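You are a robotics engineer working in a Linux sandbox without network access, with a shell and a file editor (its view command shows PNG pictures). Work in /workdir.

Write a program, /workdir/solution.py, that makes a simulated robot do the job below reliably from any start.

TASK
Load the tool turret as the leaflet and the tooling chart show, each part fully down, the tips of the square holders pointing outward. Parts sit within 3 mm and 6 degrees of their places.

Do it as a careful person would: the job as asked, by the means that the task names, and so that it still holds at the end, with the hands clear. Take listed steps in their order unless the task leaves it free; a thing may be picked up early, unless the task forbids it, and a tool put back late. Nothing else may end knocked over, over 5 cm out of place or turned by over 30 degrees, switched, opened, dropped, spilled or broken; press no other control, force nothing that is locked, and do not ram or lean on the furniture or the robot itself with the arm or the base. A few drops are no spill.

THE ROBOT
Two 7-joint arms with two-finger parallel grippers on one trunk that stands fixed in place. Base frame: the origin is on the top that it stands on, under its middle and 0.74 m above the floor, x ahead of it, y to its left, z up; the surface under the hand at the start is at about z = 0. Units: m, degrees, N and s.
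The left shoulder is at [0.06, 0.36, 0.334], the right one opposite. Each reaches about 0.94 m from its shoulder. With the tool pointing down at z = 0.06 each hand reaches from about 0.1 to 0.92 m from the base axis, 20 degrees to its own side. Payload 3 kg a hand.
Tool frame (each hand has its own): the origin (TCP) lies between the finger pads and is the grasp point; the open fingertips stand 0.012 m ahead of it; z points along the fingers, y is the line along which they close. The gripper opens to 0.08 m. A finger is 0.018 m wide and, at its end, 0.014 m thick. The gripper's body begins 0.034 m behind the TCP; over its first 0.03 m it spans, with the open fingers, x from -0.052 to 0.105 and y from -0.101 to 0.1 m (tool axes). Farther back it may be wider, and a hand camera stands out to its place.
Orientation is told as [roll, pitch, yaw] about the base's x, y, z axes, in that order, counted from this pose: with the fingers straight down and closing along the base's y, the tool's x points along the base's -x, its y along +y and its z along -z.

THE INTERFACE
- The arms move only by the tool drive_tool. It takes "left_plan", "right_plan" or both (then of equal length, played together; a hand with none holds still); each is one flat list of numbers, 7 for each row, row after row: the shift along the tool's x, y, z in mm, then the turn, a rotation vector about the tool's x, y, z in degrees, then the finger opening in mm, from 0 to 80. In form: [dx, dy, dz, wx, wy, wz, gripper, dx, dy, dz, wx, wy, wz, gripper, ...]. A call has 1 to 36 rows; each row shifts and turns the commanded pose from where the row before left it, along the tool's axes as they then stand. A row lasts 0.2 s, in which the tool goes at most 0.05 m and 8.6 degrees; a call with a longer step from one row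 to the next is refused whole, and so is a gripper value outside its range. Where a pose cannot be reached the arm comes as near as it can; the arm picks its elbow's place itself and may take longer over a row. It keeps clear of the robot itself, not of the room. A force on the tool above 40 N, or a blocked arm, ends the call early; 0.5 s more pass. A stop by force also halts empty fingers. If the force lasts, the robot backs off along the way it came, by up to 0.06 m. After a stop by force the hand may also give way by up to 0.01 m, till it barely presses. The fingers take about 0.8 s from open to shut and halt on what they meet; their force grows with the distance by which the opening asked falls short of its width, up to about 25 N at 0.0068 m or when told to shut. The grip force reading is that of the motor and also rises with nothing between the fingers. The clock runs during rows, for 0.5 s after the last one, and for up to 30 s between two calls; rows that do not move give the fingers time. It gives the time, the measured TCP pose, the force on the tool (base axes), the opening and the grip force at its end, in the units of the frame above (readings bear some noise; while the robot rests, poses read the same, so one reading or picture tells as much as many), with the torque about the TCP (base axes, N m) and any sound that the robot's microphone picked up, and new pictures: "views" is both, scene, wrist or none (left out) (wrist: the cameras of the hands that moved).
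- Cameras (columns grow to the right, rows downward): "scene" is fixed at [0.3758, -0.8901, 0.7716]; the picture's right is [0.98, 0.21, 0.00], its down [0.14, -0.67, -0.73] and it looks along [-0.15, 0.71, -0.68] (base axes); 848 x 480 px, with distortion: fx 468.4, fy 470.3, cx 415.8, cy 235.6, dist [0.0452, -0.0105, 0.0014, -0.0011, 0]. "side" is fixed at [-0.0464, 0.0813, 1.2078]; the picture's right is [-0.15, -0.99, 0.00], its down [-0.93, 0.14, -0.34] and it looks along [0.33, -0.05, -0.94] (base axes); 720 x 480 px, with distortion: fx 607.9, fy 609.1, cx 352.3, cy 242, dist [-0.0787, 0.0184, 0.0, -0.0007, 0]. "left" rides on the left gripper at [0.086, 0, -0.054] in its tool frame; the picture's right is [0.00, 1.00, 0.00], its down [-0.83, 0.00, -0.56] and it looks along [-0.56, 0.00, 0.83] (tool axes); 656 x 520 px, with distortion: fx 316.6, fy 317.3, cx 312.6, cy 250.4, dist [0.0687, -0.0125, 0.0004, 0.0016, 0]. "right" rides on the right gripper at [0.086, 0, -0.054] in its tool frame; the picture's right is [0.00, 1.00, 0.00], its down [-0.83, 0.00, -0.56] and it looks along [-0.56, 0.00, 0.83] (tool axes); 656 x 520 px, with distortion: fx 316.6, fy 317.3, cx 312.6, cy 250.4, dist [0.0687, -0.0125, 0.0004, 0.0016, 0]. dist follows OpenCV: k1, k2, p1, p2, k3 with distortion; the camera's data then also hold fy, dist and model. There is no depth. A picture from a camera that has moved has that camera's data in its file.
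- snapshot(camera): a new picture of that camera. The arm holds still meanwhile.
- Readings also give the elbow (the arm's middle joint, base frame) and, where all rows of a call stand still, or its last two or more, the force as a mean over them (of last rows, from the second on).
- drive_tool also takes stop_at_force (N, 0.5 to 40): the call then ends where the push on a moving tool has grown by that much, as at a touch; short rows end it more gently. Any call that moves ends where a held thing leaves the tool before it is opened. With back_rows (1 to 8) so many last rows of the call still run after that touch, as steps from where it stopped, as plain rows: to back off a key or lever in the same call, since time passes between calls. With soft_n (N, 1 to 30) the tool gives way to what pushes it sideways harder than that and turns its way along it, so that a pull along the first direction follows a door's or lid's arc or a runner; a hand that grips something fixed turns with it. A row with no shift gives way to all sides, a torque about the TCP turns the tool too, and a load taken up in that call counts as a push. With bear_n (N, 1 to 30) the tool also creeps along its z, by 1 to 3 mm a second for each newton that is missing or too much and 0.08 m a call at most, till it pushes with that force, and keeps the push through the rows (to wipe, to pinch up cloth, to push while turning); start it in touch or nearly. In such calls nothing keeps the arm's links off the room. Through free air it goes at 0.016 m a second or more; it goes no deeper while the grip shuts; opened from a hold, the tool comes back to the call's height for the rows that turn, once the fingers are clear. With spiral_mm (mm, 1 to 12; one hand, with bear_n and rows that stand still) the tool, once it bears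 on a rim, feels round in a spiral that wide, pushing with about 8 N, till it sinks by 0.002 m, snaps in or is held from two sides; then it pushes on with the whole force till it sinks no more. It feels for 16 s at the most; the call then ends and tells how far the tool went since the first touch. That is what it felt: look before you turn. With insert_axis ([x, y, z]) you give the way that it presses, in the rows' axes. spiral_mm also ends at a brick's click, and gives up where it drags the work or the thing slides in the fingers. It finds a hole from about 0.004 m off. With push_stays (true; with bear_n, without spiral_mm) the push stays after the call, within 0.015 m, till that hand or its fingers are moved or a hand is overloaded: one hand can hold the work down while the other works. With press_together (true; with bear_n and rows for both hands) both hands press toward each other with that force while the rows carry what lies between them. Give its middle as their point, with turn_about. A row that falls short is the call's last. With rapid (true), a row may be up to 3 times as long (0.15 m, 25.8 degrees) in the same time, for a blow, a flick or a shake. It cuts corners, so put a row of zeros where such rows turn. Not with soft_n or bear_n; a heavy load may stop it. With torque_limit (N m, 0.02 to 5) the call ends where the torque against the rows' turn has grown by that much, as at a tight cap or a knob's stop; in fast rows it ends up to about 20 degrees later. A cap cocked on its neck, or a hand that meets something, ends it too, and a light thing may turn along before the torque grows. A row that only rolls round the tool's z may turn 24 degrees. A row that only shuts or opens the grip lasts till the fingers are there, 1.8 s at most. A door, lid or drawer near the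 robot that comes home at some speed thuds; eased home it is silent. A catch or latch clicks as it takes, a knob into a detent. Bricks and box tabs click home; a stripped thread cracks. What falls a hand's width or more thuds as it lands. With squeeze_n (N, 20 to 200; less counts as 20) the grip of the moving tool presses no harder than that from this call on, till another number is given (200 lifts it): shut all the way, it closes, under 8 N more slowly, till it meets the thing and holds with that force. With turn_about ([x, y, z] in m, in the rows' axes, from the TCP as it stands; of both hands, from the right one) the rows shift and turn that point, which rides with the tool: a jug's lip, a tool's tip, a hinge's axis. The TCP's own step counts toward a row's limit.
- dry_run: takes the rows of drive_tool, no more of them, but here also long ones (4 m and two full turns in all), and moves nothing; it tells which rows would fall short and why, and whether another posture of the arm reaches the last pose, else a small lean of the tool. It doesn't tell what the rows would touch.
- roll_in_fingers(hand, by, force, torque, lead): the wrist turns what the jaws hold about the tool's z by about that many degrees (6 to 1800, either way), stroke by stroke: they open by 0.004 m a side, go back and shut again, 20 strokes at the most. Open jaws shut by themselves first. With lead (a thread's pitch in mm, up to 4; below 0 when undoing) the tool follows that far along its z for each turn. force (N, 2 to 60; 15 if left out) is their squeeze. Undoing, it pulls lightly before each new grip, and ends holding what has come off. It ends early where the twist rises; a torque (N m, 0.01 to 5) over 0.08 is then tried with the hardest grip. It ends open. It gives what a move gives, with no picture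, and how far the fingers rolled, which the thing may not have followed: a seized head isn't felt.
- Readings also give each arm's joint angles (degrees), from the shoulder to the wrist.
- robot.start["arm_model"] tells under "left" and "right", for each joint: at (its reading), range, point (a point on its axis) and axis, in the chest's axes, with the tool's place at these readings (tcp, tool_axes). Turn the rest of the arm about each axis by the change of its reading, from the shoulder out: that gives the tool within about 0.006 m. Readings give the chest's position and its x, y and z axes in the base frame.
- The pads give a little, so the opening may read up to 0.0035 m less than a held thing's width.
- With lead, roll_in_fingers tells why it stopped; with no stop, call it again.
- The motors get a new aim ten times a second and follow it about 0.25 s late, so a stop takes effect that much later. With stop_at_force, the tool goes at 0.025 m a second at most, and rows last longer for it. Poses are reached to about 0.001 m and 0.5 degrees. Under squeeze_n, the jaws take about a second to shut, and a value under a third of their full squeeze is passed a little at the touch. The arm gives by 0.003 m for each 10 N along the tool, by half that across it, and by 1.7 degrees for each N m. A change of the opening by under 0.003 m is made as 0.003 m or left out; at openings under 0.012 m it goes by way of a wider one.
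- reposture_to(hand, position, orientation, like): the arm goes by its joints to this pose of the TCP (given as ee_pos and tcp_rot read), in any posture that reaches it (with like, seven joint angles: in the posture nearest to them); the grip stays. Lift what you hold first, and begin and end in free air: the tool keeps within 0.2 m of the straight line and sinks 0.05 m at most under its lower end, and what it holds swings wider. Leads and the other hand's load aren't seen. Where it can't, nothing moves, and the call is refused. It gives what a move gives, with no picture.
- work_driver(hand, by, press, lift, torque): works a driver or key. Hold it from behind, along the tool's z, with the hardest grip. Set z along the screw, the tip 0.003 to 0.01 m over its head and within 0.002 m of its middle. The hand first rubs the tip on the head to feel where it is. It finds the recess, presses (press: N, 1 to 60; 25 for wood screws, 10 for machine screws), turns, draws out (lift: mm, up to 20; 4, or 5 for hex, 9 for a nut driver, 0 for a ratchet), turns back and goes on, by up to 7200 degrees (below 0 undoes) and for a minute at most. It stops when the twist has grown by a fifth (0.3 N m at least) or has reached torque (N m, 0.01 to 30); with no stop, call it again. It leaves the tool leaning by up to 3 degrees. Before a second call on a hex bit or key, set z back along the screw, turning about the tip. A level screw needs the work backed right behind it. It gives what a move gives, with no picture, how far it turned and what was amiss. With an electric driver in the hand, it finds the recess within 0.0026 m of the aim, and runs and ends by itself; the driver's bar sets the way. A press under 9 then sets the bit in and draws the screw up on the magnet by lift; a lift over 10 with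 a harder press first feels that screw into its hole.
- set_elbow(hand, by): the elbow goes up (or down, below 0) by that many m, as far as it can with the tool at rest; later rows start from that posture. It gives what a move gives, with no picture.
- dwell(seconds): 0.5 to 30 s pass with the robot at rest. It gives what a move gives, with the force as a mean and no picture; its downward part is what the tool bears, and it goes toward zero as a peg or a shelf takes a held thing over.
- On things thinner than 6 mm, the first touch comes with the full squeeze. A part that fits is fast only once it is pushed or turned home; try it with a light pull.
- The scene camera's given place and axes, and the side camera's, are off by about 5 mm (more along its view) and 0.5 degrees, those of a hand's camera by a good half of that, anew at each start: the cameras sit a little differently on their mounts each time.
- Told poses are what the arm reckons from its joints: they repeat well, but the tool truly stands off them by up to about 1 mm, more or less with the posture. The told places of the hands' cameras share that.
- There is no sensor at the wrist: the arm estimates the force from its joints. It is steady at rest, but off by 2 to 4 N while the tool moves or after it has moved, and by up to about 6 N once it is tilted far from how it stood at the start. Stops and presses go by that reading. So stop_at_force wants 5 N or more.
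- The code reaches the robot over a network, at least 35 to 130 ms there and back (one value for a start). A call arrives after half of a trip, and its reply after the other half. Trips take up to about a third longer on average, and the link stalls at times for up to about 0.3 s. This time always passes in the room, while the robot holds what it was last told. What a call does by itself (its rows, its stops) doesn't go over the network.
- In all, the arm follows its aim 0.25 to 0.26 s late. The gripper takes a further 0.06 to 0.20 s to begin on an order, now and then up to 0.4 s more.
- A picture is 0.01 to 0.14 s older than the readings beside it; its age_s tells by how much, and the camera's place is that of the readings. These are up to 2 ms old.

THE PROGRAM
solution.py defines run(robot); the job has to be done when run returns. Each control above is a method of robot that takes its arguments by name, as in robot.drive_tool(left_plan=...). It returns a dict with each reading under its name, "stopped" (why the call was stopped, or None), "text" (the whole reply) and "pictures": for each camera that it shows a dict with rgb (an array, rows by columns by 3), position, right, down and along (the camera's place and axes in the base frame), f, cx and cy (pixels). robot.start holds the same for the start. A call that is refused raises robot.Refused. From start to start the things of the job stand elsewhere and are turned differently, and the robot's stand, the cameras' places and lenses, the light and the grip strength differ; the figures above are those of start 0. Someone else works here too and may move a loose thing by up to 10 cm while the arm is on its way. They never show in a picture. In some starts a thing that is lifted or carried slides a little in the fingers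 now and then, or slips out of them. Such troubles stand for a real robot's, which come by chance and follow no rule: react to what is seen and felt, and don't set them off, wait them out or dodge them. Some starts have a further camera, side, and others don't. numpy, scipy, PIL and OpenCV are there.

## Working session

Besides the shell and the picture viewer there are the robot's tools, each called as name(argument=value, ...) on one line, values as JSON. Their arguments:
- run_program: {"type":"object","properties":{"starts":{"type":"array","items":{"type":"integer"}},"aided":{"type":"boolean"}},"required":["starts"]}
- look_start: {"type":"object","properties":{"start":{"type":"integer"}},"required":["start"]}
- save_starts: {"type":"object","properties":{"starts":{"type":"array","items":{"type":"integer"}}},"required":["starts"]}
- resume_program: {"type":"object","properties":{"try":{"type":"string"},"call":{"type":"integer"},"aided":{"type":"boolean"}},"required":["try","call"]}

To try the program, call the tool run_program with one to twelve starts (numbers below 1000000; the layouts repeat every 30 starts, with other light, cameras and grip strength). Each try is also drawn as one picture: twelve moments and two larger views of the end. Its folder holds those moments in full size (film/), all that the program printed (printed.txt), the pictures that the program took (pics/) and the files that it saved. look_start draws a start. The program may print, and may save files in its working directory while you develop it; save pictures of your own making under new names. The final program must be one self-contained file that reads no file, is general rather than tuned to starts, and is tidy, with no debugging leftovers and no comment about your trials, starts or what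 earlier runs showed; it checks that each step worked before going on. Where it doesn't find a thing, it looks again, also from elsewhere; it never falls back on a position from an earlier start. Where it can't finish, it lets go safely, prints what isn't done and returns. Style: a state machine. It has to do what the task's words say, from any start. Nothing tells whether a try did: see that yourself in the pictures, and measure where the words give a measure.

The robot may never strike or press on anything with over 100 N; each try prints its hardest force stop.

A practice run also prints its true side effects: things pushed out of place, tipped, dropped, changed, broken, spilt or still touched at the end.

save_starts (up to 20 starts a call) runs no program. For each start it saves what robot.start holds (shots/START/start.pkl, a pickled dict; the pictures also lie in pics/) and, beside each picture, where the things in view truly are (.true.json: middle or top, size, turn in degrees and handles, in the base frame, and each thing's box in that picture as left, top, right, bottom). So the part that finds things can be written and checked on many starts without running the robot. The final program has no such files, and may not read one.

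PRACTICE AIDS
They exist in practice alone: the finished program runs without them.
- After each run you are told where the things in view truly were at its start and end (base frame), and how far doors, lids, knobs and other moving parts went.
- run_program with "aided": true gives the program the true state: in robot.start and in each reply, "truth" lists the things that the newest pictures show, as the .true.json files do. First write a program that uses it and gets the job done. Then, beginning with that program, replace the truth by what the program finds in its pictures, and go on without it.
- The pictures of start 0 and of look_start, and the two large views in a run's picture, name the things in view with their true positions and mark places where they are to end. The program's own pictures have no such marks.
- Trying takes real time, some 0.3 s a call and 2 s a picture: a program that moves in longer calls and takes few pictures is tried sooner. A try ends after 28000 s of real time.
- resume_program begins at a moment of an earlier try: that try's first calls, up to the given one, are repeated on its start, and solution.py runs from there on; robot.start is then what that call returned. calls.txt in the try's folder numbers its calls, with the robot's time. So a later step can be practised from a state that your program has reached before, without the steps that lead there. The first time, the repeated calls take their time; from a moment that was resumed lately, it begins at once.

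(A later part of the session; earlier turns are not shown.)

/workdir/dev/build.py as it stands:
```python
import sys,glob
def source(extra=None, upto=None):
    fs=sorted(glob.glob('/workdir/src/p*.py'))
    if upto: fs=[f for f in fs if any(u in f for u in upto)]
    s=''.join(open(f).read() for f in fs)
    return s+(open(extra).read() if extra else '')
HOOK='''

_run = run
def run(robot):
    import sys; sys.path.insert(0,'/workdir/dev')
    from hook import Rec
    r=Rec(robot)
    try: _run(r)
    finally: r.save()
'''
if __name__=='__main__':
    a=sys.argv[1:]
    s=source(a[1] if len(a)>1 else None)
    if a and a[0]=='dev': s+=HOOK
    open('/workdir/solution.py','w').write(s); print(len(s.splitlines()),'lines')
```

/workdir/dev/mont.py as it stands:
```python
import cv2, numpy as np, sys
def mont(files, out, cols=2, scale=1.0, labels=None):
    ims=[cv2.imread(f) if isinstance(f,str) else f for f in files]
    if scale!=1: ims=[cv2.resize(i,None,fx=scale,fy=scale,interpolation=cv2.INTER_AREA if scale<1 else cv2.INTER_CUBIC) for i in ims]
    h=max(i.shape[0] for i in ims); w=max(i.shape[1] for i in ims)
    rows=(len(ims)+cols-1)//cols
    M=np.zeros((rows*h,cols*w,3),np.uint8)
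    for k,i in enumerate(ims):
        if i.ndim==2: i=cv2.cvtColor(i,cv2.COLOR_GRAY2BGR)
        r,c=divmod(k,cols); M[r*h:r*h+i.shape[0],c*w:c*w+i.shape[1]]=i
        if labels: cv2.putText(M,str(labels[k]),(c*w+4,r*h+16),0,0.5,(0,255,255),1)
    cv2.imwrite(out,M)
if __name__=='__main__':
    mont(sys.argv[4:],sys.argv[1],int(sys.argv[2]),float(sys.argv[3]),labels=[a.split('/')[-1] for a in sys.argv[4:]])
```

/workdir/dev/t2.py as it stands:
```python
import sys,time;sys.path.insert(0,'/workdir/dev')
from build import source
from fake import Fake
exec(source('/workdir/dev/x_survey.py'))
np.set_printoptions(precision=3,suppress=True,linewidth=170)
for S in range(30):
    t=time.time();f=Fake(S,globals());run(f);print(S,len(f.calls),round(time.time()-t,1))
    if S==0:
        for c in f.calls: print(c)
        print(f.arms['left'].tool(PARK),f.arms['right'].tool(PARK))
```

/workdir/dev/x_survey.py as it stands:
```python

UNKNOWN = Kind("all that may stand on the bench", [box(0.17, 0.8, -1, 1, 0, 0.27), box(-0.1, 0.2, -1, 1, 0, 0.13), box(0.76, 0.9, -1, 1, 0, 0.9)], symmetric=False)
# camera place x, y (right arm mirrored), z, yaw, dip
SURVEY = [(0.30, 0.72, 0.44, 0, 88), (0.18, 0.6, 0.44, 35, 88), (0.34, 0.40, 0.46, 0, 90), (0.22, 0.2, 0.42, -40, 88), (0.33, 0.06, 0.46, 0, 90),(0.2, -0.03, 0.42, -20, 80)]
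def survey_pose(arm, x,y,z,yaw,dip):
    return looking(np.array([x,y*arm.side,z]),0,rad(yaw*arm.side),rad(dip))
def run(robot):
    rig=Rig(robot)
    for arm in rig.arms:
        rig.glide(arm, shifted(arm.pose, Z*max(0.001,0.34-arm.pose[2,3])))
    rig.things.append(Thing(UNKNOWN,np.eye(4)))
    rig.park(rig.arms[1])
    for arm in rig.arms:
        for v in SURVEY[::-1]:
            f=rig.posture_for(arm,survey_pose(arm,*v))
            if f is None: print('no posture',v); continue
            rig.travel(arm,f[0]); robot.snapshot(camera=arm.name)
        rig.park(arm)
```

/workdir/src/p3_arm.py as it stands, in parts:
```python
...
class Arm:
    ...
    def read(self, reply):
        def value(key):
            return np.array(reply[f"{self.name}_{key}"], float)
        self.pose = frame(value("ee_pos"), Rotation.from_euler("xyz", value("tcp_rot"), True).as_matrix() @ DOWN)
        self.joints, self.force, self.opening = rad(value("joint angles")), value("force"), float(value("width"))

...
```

View /workdir/view/a.png

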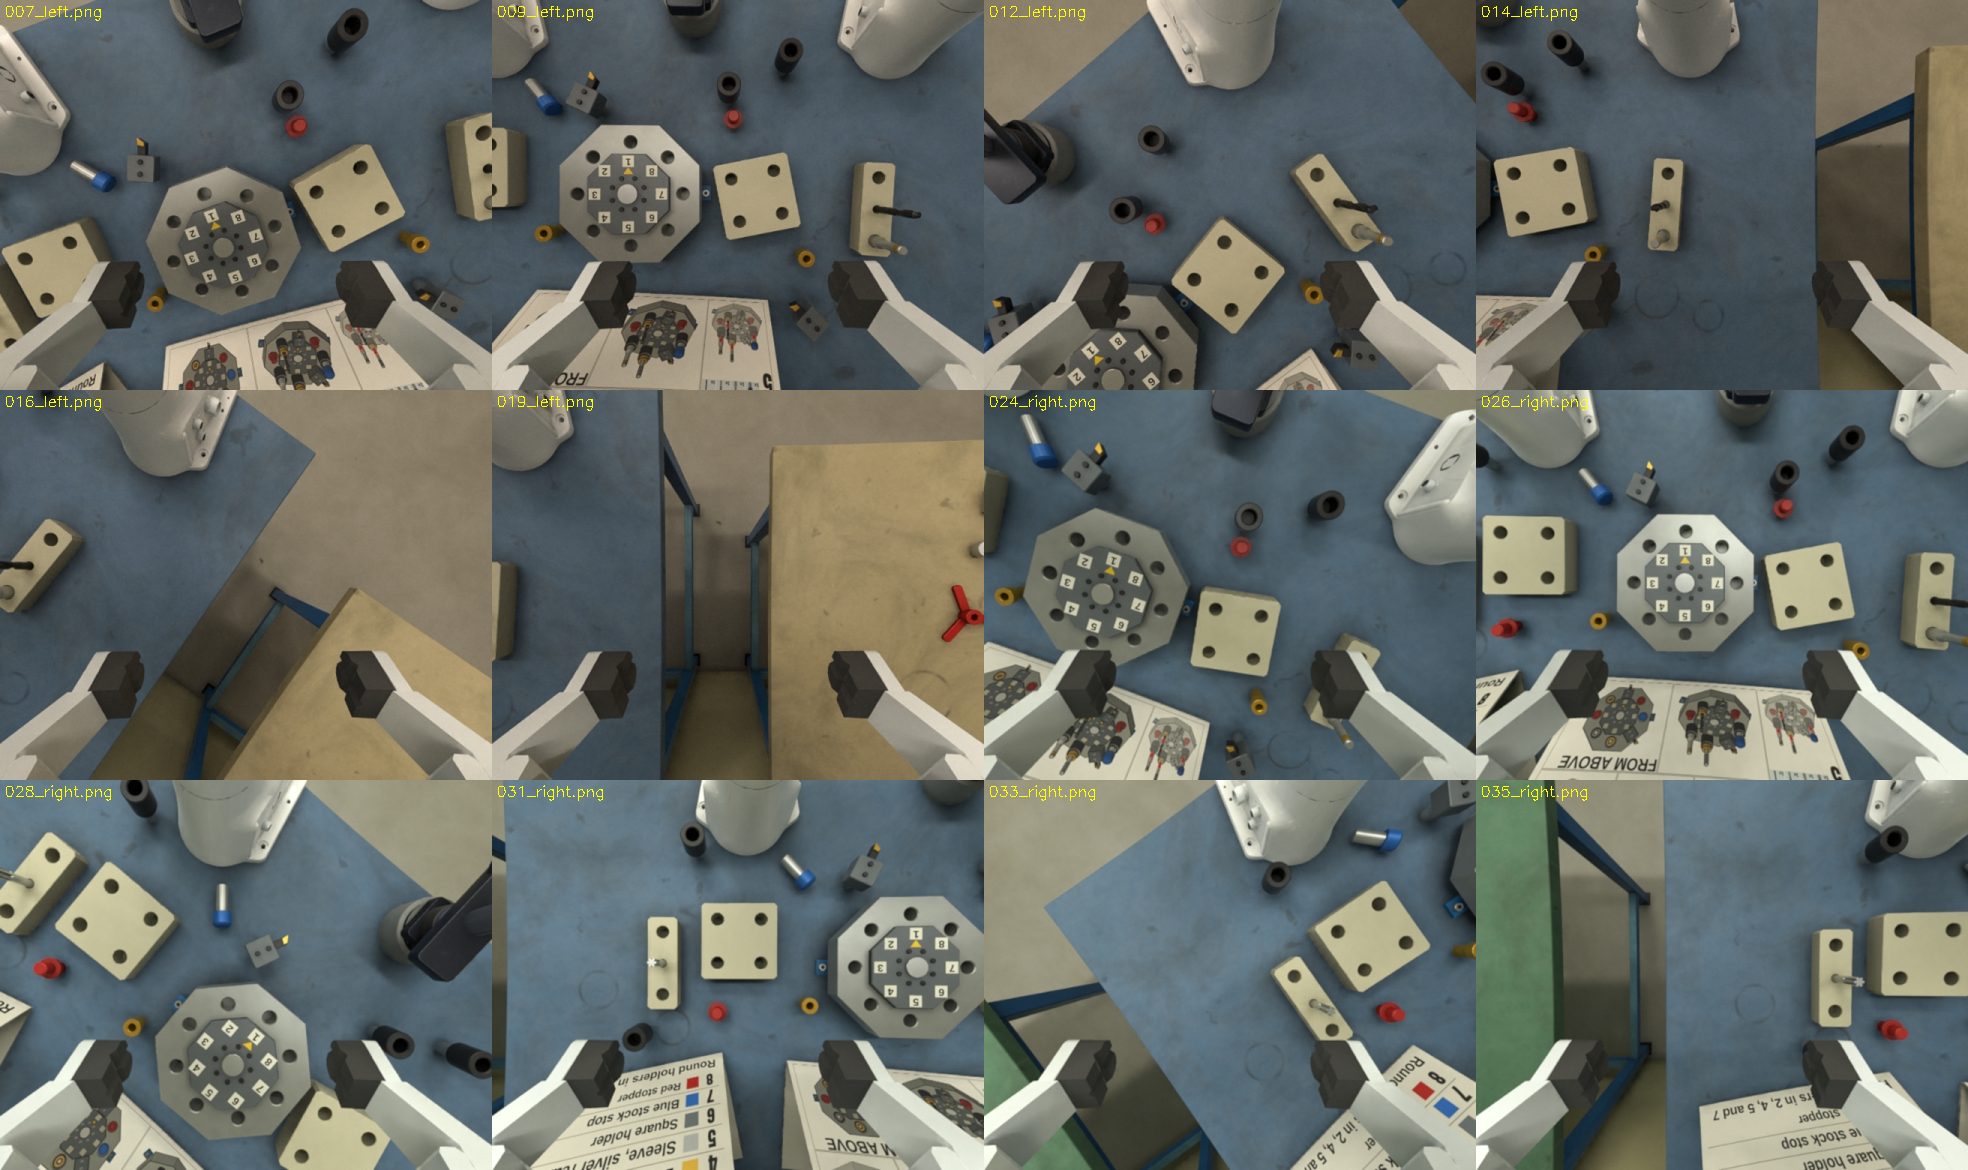

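```bash
cd /workdir; python - <<'E'
s=open('dev/x_survey.py').read()
s=s.replace("SURVEY = [(0.30, 0.72, 0.44, 0, 88), (0.18, 0.6, 0.44, 35, 88), (0.34, 0.40, 0.46, 0, 90), (0.22, 0.2, 0.42, -40, 88), (0.33, 0.06, 0.46, 0, 90),(0.2, -0.03, 0.42, -20, 80)]",
"SURVEY = [(0.2, -0.03, 0.42, -20, 80), (0.22, 0.2, 0.42, -40, 88), (0.33, 0.08, 0.46, 0, 90), (0.44, 0.15, 0.5, 90, 88), (0.44, 0.58, 0.5, 90, 88), (0.34, 0.40, 0.46, 0, 90), (0.18, 0.6, 0.44, 35, 88), (0.30, 0.72, 0.44, 0, 88)]").replace("SURVEY[::-1]","SURVEY")
open('dev/x_survey.py','w').write(s)
E
python dev/t2.py 2>&1 | head -48; python dev/build.py dev dev/x_survey.py
```

```text
0 39 0.6
('drive', 'left', 1)
('drive', 'right', 3)
('post', 'right', array([-22,  -8,   2, 117,  -1,  71,   7]))
('post', 'right', array([-65, -30,   0, 135,   0,  75, -13]))
('post', 'left', array([ 27,  -6,  30, 122,  17,  83,  32]))
('snap', 'left')
('post', 'left', array([ 24, -29,  17, 145,   6,  96,  -4]))
('snap', 'left')
('post', 'left', array([ 15,  -6,  18, 119,  19,  97,  29]))
('snap', 'left')
('post', 'left', array([  6, -31,   4, 142,  37,  68,  86]))
('snap', 'left')
('post', 'left', array([-24,  -4, -21, 111,  21,  96,  44]))
('snap', 'left')
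('post', 'left', array([ -3, -18,  -2, 131,  -3, 101,  -4]))
('snap', 'left')
('post', 'left', array([-17, -27, -32, 137, -18,  99,  -4]))
('snap', 'left')
('post', 'left', array([-43,  -2,   0, 117, -21,  89, -37]))
('snap', 'left')
('post', 'left', array([-65, -30,   0, 135,   0,  75, -13]))
('post', 'right', array([-19, -18,  15, 129,   9,  79,   9]))
('post', 'right', array([ 27,  -6,  30, 122,  17,  83,  32]))
('snap', 'right')
('post', 'right', array([ 24, -29,  17, 145,   6,  96,  -4]))
('snap', 'right')
('post', 'right', array([ 15,  -6,  18, 119,  19,  97,  29]))
('snap', 'right')
('post', 'right', array([  6, -31,   4, 142,  37,  68,  86]))
('snap', 'right')
('post', 'right', array([-24,  -4, -21, 111,  21,  96,  44]))
('snap', 'right')
('post', 'right', array([ -3, -18,  -2, 131,  -3, 101,  -4]))
('snap', 'right')
('post', 'right', array([-17, -27, -32, 137, -18,  99,  -4]))
('snap', 'right')
('post', 'right', array([-43,  -2,   0, 117, -21,  89, -37]))
('snap', 'right')
('post', 'right', array([-65, -30,   0, 135,   0,  75, -13]))
[[-0.616 -0.788  0.     0.226]
 [-0.788  0.616  0.     0.717]
 [ 0.    -0.    -1.     0.422]
 [ 0.     0.     0.     1.   ]] [[-0.616  0.788  0.     0.226]
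 [ 0.788  0.616 -0.    -0.717]
 [ 0.     0.    -1.     0.422]
 [ 0.     0.     0.     1.   ]]
1 40 0.5
682 lines
```

run_program(starts=[3,4,7,13,15,22,23,25,27,28,1,8], aided=true)

```text
start 3: the program ran to its end; ended at 47 s after 39 calls; force stops 0; side effects: none; picture: runs/008_start3/film.png
truly, at the start (base frame, m): round tool holder middle [0.111, 0.163, 0.034], turned 104.0 degrees; round tool holder middle [0.163, 0.063, 0.034], turned -106.0 degrees; round tool holder middle [0.13, -0.452, 0.034], turned 92.0 degrees; round tool holder middle [0.457, -0.545, 0.034], turned 59.0 degrees; square tool holder middle [0.542, 0.189, 0.033], turned -134.0 degrees; square tool holder middle [0.174, -0.168, 0.033], turned 155.0 degrees; blanking stopper middle [0.206, 0.072, 0.022], turned -26.0 degrees; blanking stopper middle [0.421, -0.413, 0.022], turned 102.0 degrees; reducing sleeve middle [0.454, 0.198, 0.019], turned -85.0 degrees; reducing sleeve middle [0.407, -0.252, 0.019], turned 110.0 degrees; twist drill middle [0.368, 0.321, 0.062], turned -94.0 degrees; reamer middle [0.334, -0.51, 0.049], turned -90.0 degrees; boring bar middle [0.423, 0.317, 0.05], turned -94.0 degrees; stock stop middle [0.166, -0.27, 0.014], turned -48.0 degrees; leaflet middle [0.622, -0.08, 0.133], turned -93.0 degrees; tooling chart middle [0.628, -0.552, 0.133], turned -78.0 degrees
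truly, at the end (base frame, m): round tool holder middle [0.111, 0.163, 0.034], turned 104.0 degrees; round tool holder middle [0.163, 0.063, 0.034], turned -106.0 degrees; round tool holder middle [0.13, -0.452, 0.034], turned 92.0 degrees; round tool holder middle [0.457, -0.545, 0.034], turned 59.0 degrees; square tool holder middle [0.542, 0.189, 0.033], turned -134.0 degrees; square tool holder middle [0.174, -0.168, 0.033], turned 155.0 degrees; blanking stopper middle [0.206, 0.072, 0.022], turned -26.0 degrees; blanking stopper middle [0.421, -0.413, 0.022], turned 102.0 degrees; reducing sleeve middle [0.454, 0.198, 0.019], turned -85.0 degrees; reducing sleeve middle [0.407, -0.252, 0.019], turned 110.0 degrees; twist drill middle [0.368, 0.321, 0.062], turned -94.0 degrees; reamer middle [0.334, -0.51, 0.049], turned -90.0 degrees; boring bar middle [0.423, 0.317, 0.05], turned -94.0 degrees; stock stop middle [0.166, -0.27, 0.014], turned -48.0 degrees

start 4: the program ran to its end; ended at 50 s after 39 calls; force stops 0; side effects: none; picture: runs/008_start4/film.png
truly, at the start (base frame, m): round tool holder middle [0.194, 0.14, 0.034], turned -76.0 degrees; round tool holder middle [0.556, 0.282, 0.034], turned -115.0 degrees; round tool holder middle [0.12, -0.217, 0.034], turned 74.0 degrees; round tool holder middle [0.205, -0.066, 0.034], turned -19.0 degrees; square tool holder middle [0.242, 0.47, 0.033], turned -67.0 degrees; square tool holder middle [0.13, -0.073, 0.033], turned 173.0 degrees; blanking stopper middle [0.438, 0.391, 0.022], turned 75.0 degrees; blanking stopper middle [0.288, -0.492, 0.022], turned 87.0 degrees; reducing sleeve middle [0.213, 0.382, 0.02], turned -18.0 degrees; reducing sleeve middle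 [0.388, -0.483, 0.019], turned 135.0 degrees; twist drill middle [0.307, 0.39, 0.062], turned -90.0 degrees; reamer middle [0.325, -0.398, 0.049], turned -89.0 degrees; boring bar middle [0.362, 0.39, 0.05], turned -90.0 degrees; stock stop middle [0.237, -0.129, 0.034], turned -174.0 degrees; leaflet middle [0.625, 0.003, 0.133], turned -91.0 degrees; tooling chart middle [0.614, -0.449, 0.133], turned -104.0 degrees
truly, at the end (base frame, m): round tool holder middle [0.194, 0.14, 0.034], turned -76.0 degrees; round tool holder middle [0.556, 0.282, 0.034], turned -115.0 degrees; round tool holder middle [0.12, -0.217, 0.034], turned 74.0 degrees; round tool holder middle [0.205, -0.066, 0.034], turned -19.0 degrees; square tool holder middle [0.242, 0.47, 0.033], turned -67.0 degrees; square tool holder middle [0.13, -0.073, 0.033], turned 173.0 degrees; blanking stopper middle [0.438, 0.391, 0.022], turned 75.0 degrees; blanking stopper middle [0.288, -0.492, 0.022], turned 87.0 degrees; reducing sleeve middle [0.213, 0.382, 0.02], turned -18.0 degrees; reducing sleeve middle [0.388, -0.483, 0.019], turned 135.0 degrees; twist drill middle [0.307, 0.39, 0.062], turned -90.0 degrees; reamer middle [0.325, -0.398, 0.049], turned -89.0 degrees; boring bar middle [0.362, 0.39, 0.05], turned -90.0 degrees; stock stop middle [0.237, -0.129, 0.034], turned -174.0 degrees

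start 7: the program ran to its end; ended at 46 s after 39 calls; force stops 0; side effects: none; picture: runs/008_start7/film.png
truly, at the start (base frame, m): round tool holder middle [0.38, 0.157, 0.034], turned 105.0 degrees; round tool holder middle [0.171, 0.248, 0.034], turned 0.0 degrees; round tool holder middle [0.476, -0.304, 0.034], turned 25.0 degrees; round tool holder middle [0.196, -0.149, 0.034], turned -144.0 degrees; square tool holder middle [0.277, 0.142, 0.033], turned -25.0 degrees; square tool holder middle [0.184, -0.248, 0.033], turned 31.0 degrees; blanking stopper middle [0.163, 0.054, 0.022], turned 173.0 degrees; blanking stopper middle [0.432, -0.276, 0.016], turned 122.0 degrees; reducing sleeve middle [0.502, 0.196, 0.019], turned -45.0 degrees; reducing sleeve middle [0.21, -0.03, 0.019], turned 37.0 degrees; twist drill middle [0.279, 0.405, 0.062], turned -84.0 degrees; reamer middle [0.4, -0.428, 0.049], turned -62.0 degrees; boring bar middle [0.334, 0.411, 0.05], turned -84.0 degrees; stock stop middle [0.205, -0.341, 0.034], turned 105.0 degrees; leaflet middle [0.657, 0.01, 0.133], turned -87.0 degrees; holder stand middle [0.295, 0.275, 0.019], turned -90.0 degrees
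truly, at the end (base frame, m): round tool holder middle [0.38, 0.157, 0.034], turned 105.0 degrees; round tool holder middle [0.171, 0.248, 0.034], turned 0.0 degrees; round tool holder middle [0.476, -0.304, 0.034], turned 25.0 degrees; round tool holder middle [0.196, -0.149, 0.034], turned -144.0 degrees; square tool holder middle [0.277, 0.142, 0.033], turned -25.0 degrees; square tool holder middle [0.184, -0.248, 0.033], turned 31.0 degrees; blanking stopper middle [0.163, 0.054, 0.022], turned 173.0 degrees; blanking stopper middle [0.432, -0.276, 0.016], turned 122.0 degrees; reducing sleeve middle [0.502, 0.196, 0.019], turned -45.0 degrees; reducing sleeve middle [0.21, -0.03, 0.019], turned 37.0 degrees; twist drill middle [0.279, 0.405, 0.062], turned -84.0 degrees; reamer middle [0.4, -0.428, 0.049], turned -62.0 degrees; boring bar middle [0.334, 0.411, 0.05], turned -84.0 degrees; stock stop middle [0.205, -0.341, 0.034], turned 105.0 degrees

start 13: the program ran to its end; ended at 43 s after 38 calls; force stops 0; side effects: none; picture: runs/008_start13/film.png
truly, at the start (base frame, m): round tool holder middle [0.47, -0.058, 0.034], turned 146.0 degrees; round tool holder middle [0.183, -0.269, 0.034], turned -28.0 degrees; round tool holder middle [0.144, -0.614, 0.034], turned 63.0 degrees; round tool holder middle [0.451, -0.292, 0.034], turned -132.0 degrees; square tool holder middle [0.17, -0.052, 0.033], turned -6.0 degrees; square tool holder middle [0.117, -0.532, 0.02], turned 122.0 degrees; blanking stopper middle [0.181, -0.123, 0.022], turned -21.0 degrees; blanking stopper middle [0.459, -0.511, 0.022], turned -113.0 degrees; reducing sleeve middle [0.081, 0.021, 0.019], turned 102.0 degrees; reducing sleeve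 middle [0.384, -0.545, 0.019], turned 26.0 degrees; twist drill middle [0.275, 0.228, 0.062], turned -116.0 degrees; reamer middle [0.335, -0.608, 0.049], turned -93.0 degrees; boring bar middle [0.324, 0.205, 0.05], turned -116.0 degrees; stock stop middle [0.376, -0.428, 0.034], turned 56.0 degrees; leaflet middle [0.631, -0.145, 0.133], turned -87.0 degrees; tooling chart middle [0.597, -0.547, 0.133], turned -90.0 degrees
truly, at the end (base frame, m): round tool holder middle [0.47, -0.058, 0.034], turned 146.0 degrees; round tool holder middle [0.183, -0.269, 0.034], turned -28.0 degrees; round tool holder middle [0.144, -0.614, 0.034], turned 63.0 degrees; round tool holder middle [0.451, -0.292, 0.034], turned -132.0 degrees; square tool holder middle [0.17, -0.052, 0.033], turned -6.0 degrees; square tool holder middle [0.117, -0.532, 0.02], turned 122.0 degrees; blanking stopper middle [0.181, -0.123, 0.022], turned -21.0 degrees; blanking stopper middle [0.459, -0.511, 0.022], turned -113.0 degrees; reducing sleeve middle [0.081, 0.021, 0.019], turned 102.0 degrees; reducing sleeve middle [0.384, -0.545, 0.019], turned 26.0 degrees; twist drill middle [0.275, 0.228, 0.062], turned -116.0 degrees; reamer middle [0.335, -0.608, 0.049], turned -93.0 degrees; boring bar middle [0.324, 0.205, 0.05], turned -116.0 degrees; stock stop middle [0.376, -0.428, 0.034], turned 56.0 degrees; tool stand middle [0.335, -0.608, 0.016], turned -93.0 degrees

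start 15: the program ran to its end; ended at 41 s after 39 calls; force stops 0; side effects: none; picture: runs/008_start15/film.png
truly, at the start (base frame, m): round tool holder middle [0.106, 0.181, 0.034], turned 166.0 degrees; round tool holder middle [0.327, 0.174, 0.02], turned 12.0 degrees; round tool holder middle [0.211, -0.525, 0.034], turned -149.0 degrees; round tool holder middle [0.126, -0.207, 0.034], turned -31.0 degrees; square tool holder middle [0.45, 0.248, 0.033], turned -164.0 degrees; square tool holder middle [0.14, 0.009, 0.033], turned -95.0 degrees; blanking stopper middle [0.223, 0.085, 0.022], turned 37.0 degrees; blanking stopper middle [0.197, -0.322, 0.022], turned 169.0 degrees; reducing sleeve middle [0.187, 0.408, 0.019], turned -62.0 degrees; reducing sleeve middle [0.486, -0.074, 0.019], turned 100.0 degrees; twist drill middle [0.321, 0.438, 0.062], turned -112.0 degrees; reamer middle [0.299, -0.396, 0.049], turned -95.0 degrees; boring bar middle [0.372, 0.417, 0.05], turned -112.0 degrees; stock stop middle [0.373, -0.469, 0.034], turned 160.0 degrees; leaflet middle [0.63, 0.128, 0.133], turned -94.0 degrees; tooling chart middle [0.604, -0.411, 0.133], turned -82.0 degrees
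truly, at the end (base frame, m): round tool holder middle [0.106, 0.181, 0.034], turned 166.0 degrees; round tool holder middle [0.327, 0.174, 0.02], turned 12.0 degrees; round tool holder middle [0.211, -0.525, 0.034], turned -149.0 degrees; round tool holder middle [0.126, -0.207, 0.034], turned -31.0 degrees; square tool holder middle [0.45, 0.248, 0.033], turned -164.0 degrees; square tool holder middle [0.14, 0.009, 0.033], turned -95.0 degrees; blanking stopper middle [0.223, 0.085, 0.022], turned 37.0 degrees; blanking stopper middle [0.197, -0.322, 0.022], turned 169.0 degrees; reducing sleeve middle [0.187, 0.408, 0.019], turned -62.0 degrees; reducing sleeve middle [0.486, -0.074, 0.019], turned 100.0 degrees; twist drill middle [0.321, 0.438, 0.062], turned -112.0 degrees; reamer middle [0.299, -0.396, 0.049], turned -95.0 degrees; boring bar middle [0.372, 0.417, 0.05], turned -112.0 degrees; stock stop middle [0.373, -0.469, 0.034], turned 160.0 degrees

start 22: the program ran to its end; ended at 47 s after 38 calls; force stops 0; side effects: none; picture: runs/008_start22/film.png
truly, at the start (base frame, m): round tool holder middle [0.254, 0.038, 0.034], turned 67.0 degrees; round tool holder middle [0.438, 0.007, 0.034], turned -41.0 degrees; round tool holder middle [0.237, -0.21, 0.034], turned 120.0 degrees; round tool holder middle [0.126, -0.089, 0.034], turned -163.0 degrees; square tool holder middle [0.422, 0.111, 0.033], turned -48.0 degrees; square tool holder middle [0.449, -0.569, 0.033], turned 139.0 degrees; blanking stopper middle [0.174, 0.219, 0.022], turned -40.0 degrees; blanking stopper middle [0.364, -0.265, 0.016], turned 162.0 degrees; reducing sleeve middle [0.464, 0.378, 0.019], turned 171.0 degrees; reducing sleeve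 middle [0.316, -0.526, 0.02], turned 99.0 degrees; twist drill middle [0.338, 0.328, 0.062], turned -91.0 degrees; reamer middle [0.312, -0.488, 0.049], turned -91.0 degrees; boring bar middle [0.393, 0.327, 0.05], turned -91.0 degrees; stock stop middle [0.079, -0.471, 0.034], turned -79.0 degrees; leaflet middle [0.626, -0.081, 0.133], turned -83.0 degrees; tooling chart middle [0.64, -0.53, 0.133], turned -97.0 degrees
truly, at the end (base frame, m): round tool holder middle [0.254, 0.038, 0.034], turned 67.0 degrees; round tool holder middle [0.438, 0.007, 0.034], turned -41.0 degrees; round tool holder middle [0.237, -0.21, 0.034], turned 120.0 degrees; round tool holder middle [0.126, -0.089, 0.034], turned -163.0 degrees; square tool holder middle [0.422, 0.111, 0.033], turned -48.0 degrees; square tool holder middle [0.449, -0.569, 0.033], turned 139.0 degrees; blanking stopper middle [0.174, 0.219, 0.022], turned -40.0 degrees; blanking stopper middle [0.364, -0.265, 0.016], turned 162.0 degrees; reducing sleeve middle [0.464, 0.378, 0.019], turned 171.0 degrees; reducing sleeve middle [0.316, -0.526, 0.02], turned 99.0 degrees; twist drill middle [0.338, 0.328, 0.062], turned -91.0 degrees; reamer middle [0.312, -0.488, 0.049], turned -91.0 degrees; boring bar middle [0.393, 0.327, 0.05], turned -91.0 degrees

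start 23: the program ran to its end; ended at 47 s after 39 calls; force stops 0; side effects: none; picture: runs/008_start23/film.png
truly, at the start (base frame, m): round tool holder middle [0.366, 0.172, 0.034], turned -17.0 degrees; round tool holder middle [0.276, 0.528, 0.034], turned 49.0 degrees; round tool holder middle [0.159, -0.107, 0.034], turned -14.0 degrees; round tool holder middle [0.003, -0.185, 0.034], turned -180.0 degrees; square tool holder middle [0.087, 0.083, 0.033], turned -145.0 degrees; square tool holder middle [0.391, -0.282, 0.033], turned -76.0 degrees; blanking stopper middle [0.293, 0.193, 0.023], turned -161.0 degrees; blanking stopper middle [0.154, -0.468, 0.022], turned -160.0 degrees; reducing sleeve middle [0.22, -0.135, 0.019], turned 160.0 degrees; twist drill middle [0.326, 0.42, 0.062], turned -89.0 degrees; reamer middle [0.269, -0.389, 0.049], turned -93.0 degrees; boring bar middle [0.381, 0.421, 0.05], turned -89.0 degrees; stock stop middle [0.323, -0.488, 0.034], turned -164.0 degrees; leaflet middle [0.53, 0.047, 0.133], turned -86.0 degrees; tool stand middle [0.326, 0.42, 0.016], turned -89.0 degrees; holder stand middle [0.245, 0.275, 0.019], turned -90.0 degrees
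truly, at the end (base frame, m): round tool holder middle [0.366, 0.172, 0.034], turned -17.0 degrees; round tool holder middle [0.276, 0.528, 0.034], turned 49.0 degrees; round tool holder middle [0.159, -0.107, 0.034], turned -14.0 degrees; round tool holder middle [0.003, -0.185, 0.034], turned -180.0 degrees; square tool holder middle [0.087, 0.083, 0.033], turned -145.0 degrees; square tool holder middle [0.391, -0.282, 0.033], turned -76.0 degrees; blanking stopper middle [0.293, 0.193, 0.023], turned -161.0 degrees; blanking stopper middle [0.154, -0.468, 0.022], turned -160.0 degrees; reducing sleeve middle [0.19, 0.497, 0.019], turned 2.0 degrees; reducing sleeve middle [0.22, -0.135, 0.019], turned 160.0 degrees; twist drill middle [0.326, 0.42, 0.062], turned -89.0 degrees; reamer middle [0.269, -0.389, 0.049], turned -93.0 degrees; boring bar middle [0.381, 0.421, 0.05], turned -89.0 degrees; stock stop middle [0.323, -0.488, 0.034], turned -164.0 degrees

start 25: the program ran to its end; ended at 51 s after 40 calls; force stops 0; side effects: none; picture: runs/008_start25/film.png
truly, at the start (base frame, m): round tool holder middle [0.149, 0.072, 0.034], turned 133.0 degrees; round tool holder middle [0.186, 0.173, 0.034], turned 55.0 degrees; round tool holder middle [0.152, -0.005, 0.034], turned -70.0 degrees; round tool holder middle [0.219, -0.08, 0.034], turned 91.0 degrees; square tool holder middle [0.422, 0.334, 0.033], turned -66.0 degrees; square tool holder middle [0.419, -0.447, 0.033], turned -160.0 degrees; blanking stopper middle [0.369, 0.254, 0.022], turned 42.0 degrees; blanking stopper middle [0.153, -0.096, 0.016], turned -141.0 degrees; reducing sleeve middle [0.45, 0.475, 0.019], turned 120.0 degrees; reducing sleeve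 middle [0.376, -0.199, 0.019], turned 4.0 degrees; twist drill middle [0.27, 0.5, 0.062], turned -63.0 degrees; reamer middle [0.261, -0.364, 0.049], turned -90.0 degrees; boring bar middle [0.319, 0.525, 0.05], turned -63.0 degrees; stock stop middle [0.422, -0.082, 0.034], turned 16.0 degrees; leaflet middle [0.601, 0.075, 0.133], turned -91.0 degrees; tool stand middle [0.27, 0.5, 0.016], turned -63.0 degrees
truly, at the end (base frame, m): round tool holder middle [0.149, 0.072, 0.034], turned 133.0 degrees; round tool holder middle [0.186, 0.173, 0.034], turned 55.0 degrees; round tool holder middle [0.152, -0.005, 0.034], turned -70.0 degrees; round tool holder middle [0.219, -0.08, 0.034], turned 91.0 degrees; square tool holder middle [0.422, 0.334, 0.033], turned -66.0 degrees; square tool holder middle [0.419, -0.447, 0.033], turned -160.0 degrees; blanking stopper middle [0.369, 0.254, 0.022], turned 42.0 degrees; blanking stopper middle [0.153, -0.096, 0.016], turned -141.0 degrees; reducing sleeve middle [0.45, 0.475, 0.019], turned 120.0 degrees; reducing sleeve middle [0.376, -0.199, 0.019], turned 4.0 degrees; twist drill middle [0.27, 0.5, 0.062], turned -63.0 degrees; reamer middle [0.261, -0.364, 0.049], turned -90.0 degrees; boring bar middle [0.319, 0.525, 0.05], turned -63.0 degrees; stock stop middle [0.422, -0.082, 0.034], turned 16.0 degrees

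start 27: the program ran to its end; ended at 52 s after 40 calls; force stops 0; side effects: none; picture: runs/008_start27/film.png
truly, at the start (base frame, m): round tool holder middle [0.144, 0.203, 0.034], turned 150.0 degrees; round tool holder middle [0.458, 0.288, 0.034], turned -12.0 degrees; round tool holder middle [0.155, -0.217, 0.034], turned 54.0 degrees; round tool holder middle [0.215, -0.068, 0.034], turned 179.0 degrees; square tool holder middle [0.438, 0.196, 0.033], turned -43.0 degrees; square tool holder middle [0.365, -0.065, 0.02], turned -2.0 degrees; blanking stopper middle [0.212, 0.277, 0.022], turned 43.0 degrees; blanking stopper middle [0.167, -0.296, 0.022], turned -170.0 degrees; reducing sleeve middle [0.405, 0.4, 0.019], turned 175.0 degrees; reducing sleeve middle [0.171, -0.005, 0.019], turned -56.0 degrees; twist drill middle [0.296, 0.541, 0.062], turned -51.0 degrees; reamer middle [0.376, -0.343, 0.049], turned -113.0 degrees; boring bar middle [0.339, 0.576, 0.05], turned -51.0 degrees; stock stop middle [0.489, 0.026, 0.034], turned 124.0 degrees; leaflet middle [0.642, 0.102, 0.133], turned -93.0 degrees; tool stand middle [0.296, 0.541, 0.016], turned -51.0 degrees
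truly, at the end (base frame, m): round tool holder middle [0.144, 0.203, 0.034], turned 150.0 degrees; round tool holder middle [0.458, 0.288, 0.034], turned -12.0 degrees; round tool holder middle [0.155, -0.217, 0.034], turned 54.0 degrees; round tool holder middle [0.215, -0.068, 0.034], turned 179.0 degrees; square tool holder middle [0.438, 0.196, 0.033], turned -43.0 degrees; square tool holder middle [0.365, -0.065, 0.02], turned -2.0 degrees; blanking stopper middle [0.212, 0.277, 0.022], turned 43.0 degrees; blanking stopper middle [0.167, -0.296, 0.022], turned -170.0 degrees; reducing sleeve middle [0.405, 0.4, 0.019], turned 175.0 degrees; reducing sleeve middle [0.171, -0.005, 0.019], turned -56.0 degrees; twist drill middle [0.296, 0.541, 0.062], turned -51.0 degrees; reamer middle [0.376, -0.343, 0.049], turned -113.0 degrees; boring bar middle [0.339, 0.576, 0.05], turned -51.0 degrees; stock stop middle [0.489, 0.026, 0.034], turned 124.0 degrees; tool stand middle [0.296, 0.541, 0.016], turned -51.0 degrees

start 28: the program ran to its end; ended at 44 s after 40 calls; force stops 0; side effects: none; picture: runs/008_start28/film.png
truly, at the start (base frame, m): round tool holder middle [0.177, 0.211, 0.034], turned -105.0 degrees; round tool holder middle [0.46, 0.301, 0.034], turned -15.0 degrees; round tool holder middle [0.213, 0.125, 0.034], turned 81.0 degrees; round tool holder middle [0.289, 0.03, 0.034], turned -70.0 degrees; square tool holder middle [0.292, 0.377, 0.033], turned -23.0 degrees; square tool holder middle [0.458, -0.132, 0.033], turned 119.0 degrees; blanking stopper middle [0.155, 0.581, 0.016], turned 72.0 degrees; blanking stopper middle [0.445, 0.029, 0.022], turned -62.0 degrees; reducing sleeve middle [0.096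, 0.652, 0.019], turned -144.0 degrees; reducing sleeve middle [0.188, -0.213, 0.019], turned 136.0 degrees; twist drill middle [0.434, 0.624, 0.062], turned -109.0 degrees; reamer middle [0.315, -0.2, 0.049], turned -90.0 degrees; boring bar middle [0.486, 0.606, 0.05], turned -109.0 degrees; stock stop middle [0.462, -0.296, 0.034], turned 139.0 degrees; leaflet middle [0.656, 0.241, 0.133], turned -91.0 degrees; tooling chart middle [0.629, -0.202, 0.133], turned -99.0 degrees
truly, at the end (base frame, m): round tool holder middle [0.177, 0.211, 0.034], turned -105.0 degrees; round tool holder middle [0.46, 0.301, 0.034], turned -15.0 degrees; round tool holder middle [0.213, 0.125, 0.034], turned 81.0 degrees; round tool holder middle [0.289, 0.03, 0.034], turned -70.0 degrees; square tool holder middle [0.292, 0.377, 0.033], turned -23.0 degrees; square tool holder middle [0.458, -0.132, 0.033], turned 119.0 degrees; blanking stopper middle [0.155, 0.581, 0.016], turned 72.0 degrees; blanking stopper middle [0.445, 0.029, 0.022], turned -62.0 degrees; reducing sleeve middle [0.096, 0.652, 0.019], turned -144.0 degrees; twist drill middle [0.434, 0.624, 0.062], turned -109.0 degrees; boring bar middle [0.486, 0.606, 0.05], turned -109.0 degrees; stock stop middle [0.462, -0.296, 0.034], turned 139.0 degrees

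start 1: the program ran to its end; ended at 50 s after 40 calls; force stops 0; side effects: none; picture: runs/008_start1/film.png
truly, at the start (base frame, m): round tool holder middle [0.438, 0.209, 0.034], turned -131.0 degrees; round tool holder middle [0.189, 0.139, 0.034], turned 34.0 degrees; round tool holder middle [0.273, -0.136, 0.034], turned 54.0 degrees; round tool holder middle [0.474, -0.103, 0.034], turned -155.0 degrees; square tool holder middle [0.192, 0.262, 0.033], turned -68.0 degrees; square tool holder middle [0.132, -0.05, 0.033], turned -26.0 degrees; blanking stopper middle [0.343, 0.49, 0.022], turned -117.0 degrees; blanking stopper middle [0.163, 0.026, 0.022], turned 116.0 degrees; reducing sleeve middle [0.272, 0.174, 0.019], turned -74.0 degrees; reducing sleeve middle [0.109, -0.181, 0.019], turned -173.0 degrees; twist drill middle [0.281, 0.407, 0.062], turned -92.0 degrees; reamer middle [0.302, -0.412, 0.049], turned -92.0 degrees; boring bar middle [0.336, 0.405, 0.05], turned -92.0 degrees; stock stop middle [0.478, -0.17, 0.034], turned 8.0 degrees; leaflet middle [0.637, 0.026, 0.133], turned -84.0 degrees; tool stand middle [0.281, 0.407, 0.016], turned -92.0 degrees
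truly, at the end (base frame, m): round tool holder middle [0.438, 0.209, 0.034], turned -131.0 degrees; round tool holder middle [0.189, 0.139, 0.034], turned 34.0 degrees; round tool holder middle [0.273, -0.136, 0.034], turned 54.0 degrees; round tool holder middle [0.474, -0.103, 0.034], turned -155.0 degrees; square tool holder middle [0.192, 0.262, 0.033], turned -68.0 degrees; square tool holder middle [0.132, -0.05, 0.033], turned -26.0 degrees; blanking stopper middle [0.343, 0.49, 0.022], turned -117.0 degrees; blanking stopper middle [0.163, 0.026, 0.022], turned 116.0 degrees; reducing sleeve middle [0.272, 0.174, 0.019], turned -74.0 degrees; reducing sleeve middle [0.109, -0.181, 0.019], turned -173.0 degrees; twist drill middle [0.281, 0.407, 0.062], turned -92.0 degrees; reamer middle [0.302, -0.412, 0.049], turned -92.0 degrees; boring bar middle [0.336, 0.405, 0.05], turned -92.0 degrees; stock stop middle [0.478, -0.17, 0.034], turned 8.0 degrees

start 8: the program ran to its end; ended at 46 s after 39 calls; force stops 0; side effects: none; picture: runs/008_start8/film.png
truly, at the start (base frame, m): round tool holder middle [0.113, 0.144, 0.034], turned -175.0 degrees; round tool holder middle [0.194, -0.088, 0.034], turned 104.0 degrees; round tool holder middle [0.409, -0.174, 0.034], turned -77.0 degrees; round tool holder middle [0.175, -0.181, 0.034], turned 35.0 degrees; square tool holder middle [0.433, 0.139, 0.033], turned 162.0 degrees; square tool holder middle [0.26, -0.129, 0.033], turned -69.0 degrees; blanking stopper middle [0.207, 0.144, 0.022], turned 36.0 degrees; blanking stopper middle [0.315, -0.473, 0.022], turned -159.0 degrees; reducing sleeve middle [0.492, 0.418, 0.019], turned 31.0 degrees; reducing sleeve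 middle [0.482, -0.328, 0.019], turned -50.0 degrees; twist drill middle [0.356, 0.418, 0.062], turned -94.0 degrees; reamer middle [0.344, -0.403, 0.049], turned -92.0 degrees; boring bar middle [0.411, 0.415, 0.05], turned -94.0 degrees; stock stop middle [0.472, -0.511, 0.034], turned -140.0 degrees; tooling chart middle [0.641, -0.428, 0.133], turned -91.0 degrees; leaflet middle [0.628, 0.028, 0.133], turned -98.0 degrees
truly, at the end (base frame, m): round tool holder middle [0.113, 0.144, 0.034], turned -175.0 degrees; round tool holder middle [0.194, -0.088, 0.034], turned 104.0 degrees; round tool holder middle [0.409, -0.174, 0.034], turned -77.0 degrees; round tool holder middle [0.175, -0.181, 0.034], turned 35.0 degrees; square tool holder middle [0.433, 0.139, 0.033], turned 162.0 degrees; square tool holder middle [0.26, -0.129, 0.033], turned -69.0 degrees; blanking stopper middle [0.207, 0.144, 0.022], turned 36.0 degrees; blanking stopper middle [0.315, -0.473, 0.022], turned -159.0 degrees; reducing sleeve middle [0.492, 0.418, 0.019], turned 31.0 degrees; reducing sleeve middle [0.482, -0.328, 0.019], turned -50.0 degrees; twist drill middle [0.356, 0.418, 0.062], turned -94.0 degrees; reamer middle [0.344, -0.403, 0.049], turned -92.0 degrees; boring bar middle [0.411, 0.415, 0.05], turned -94.0 degrees; stock stop middle [0.472, -0.511, 0.034], turned -140.0 degrees
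```

```bash
cd /workdir; ls runs; python dev/mont.py view/a.png 4 0.75 $(ls runs/008_start22/pics/*.png | grep -v 000_)
```

```text
002_start1
004_start0
005_start0
006_start0
007_start15
007_start3
008_start1
008_start13
008_start15
008_start22
008_start23
008_start25
008_start27
008_start28
008_start3
008_start4
008_start7
008_start8
```

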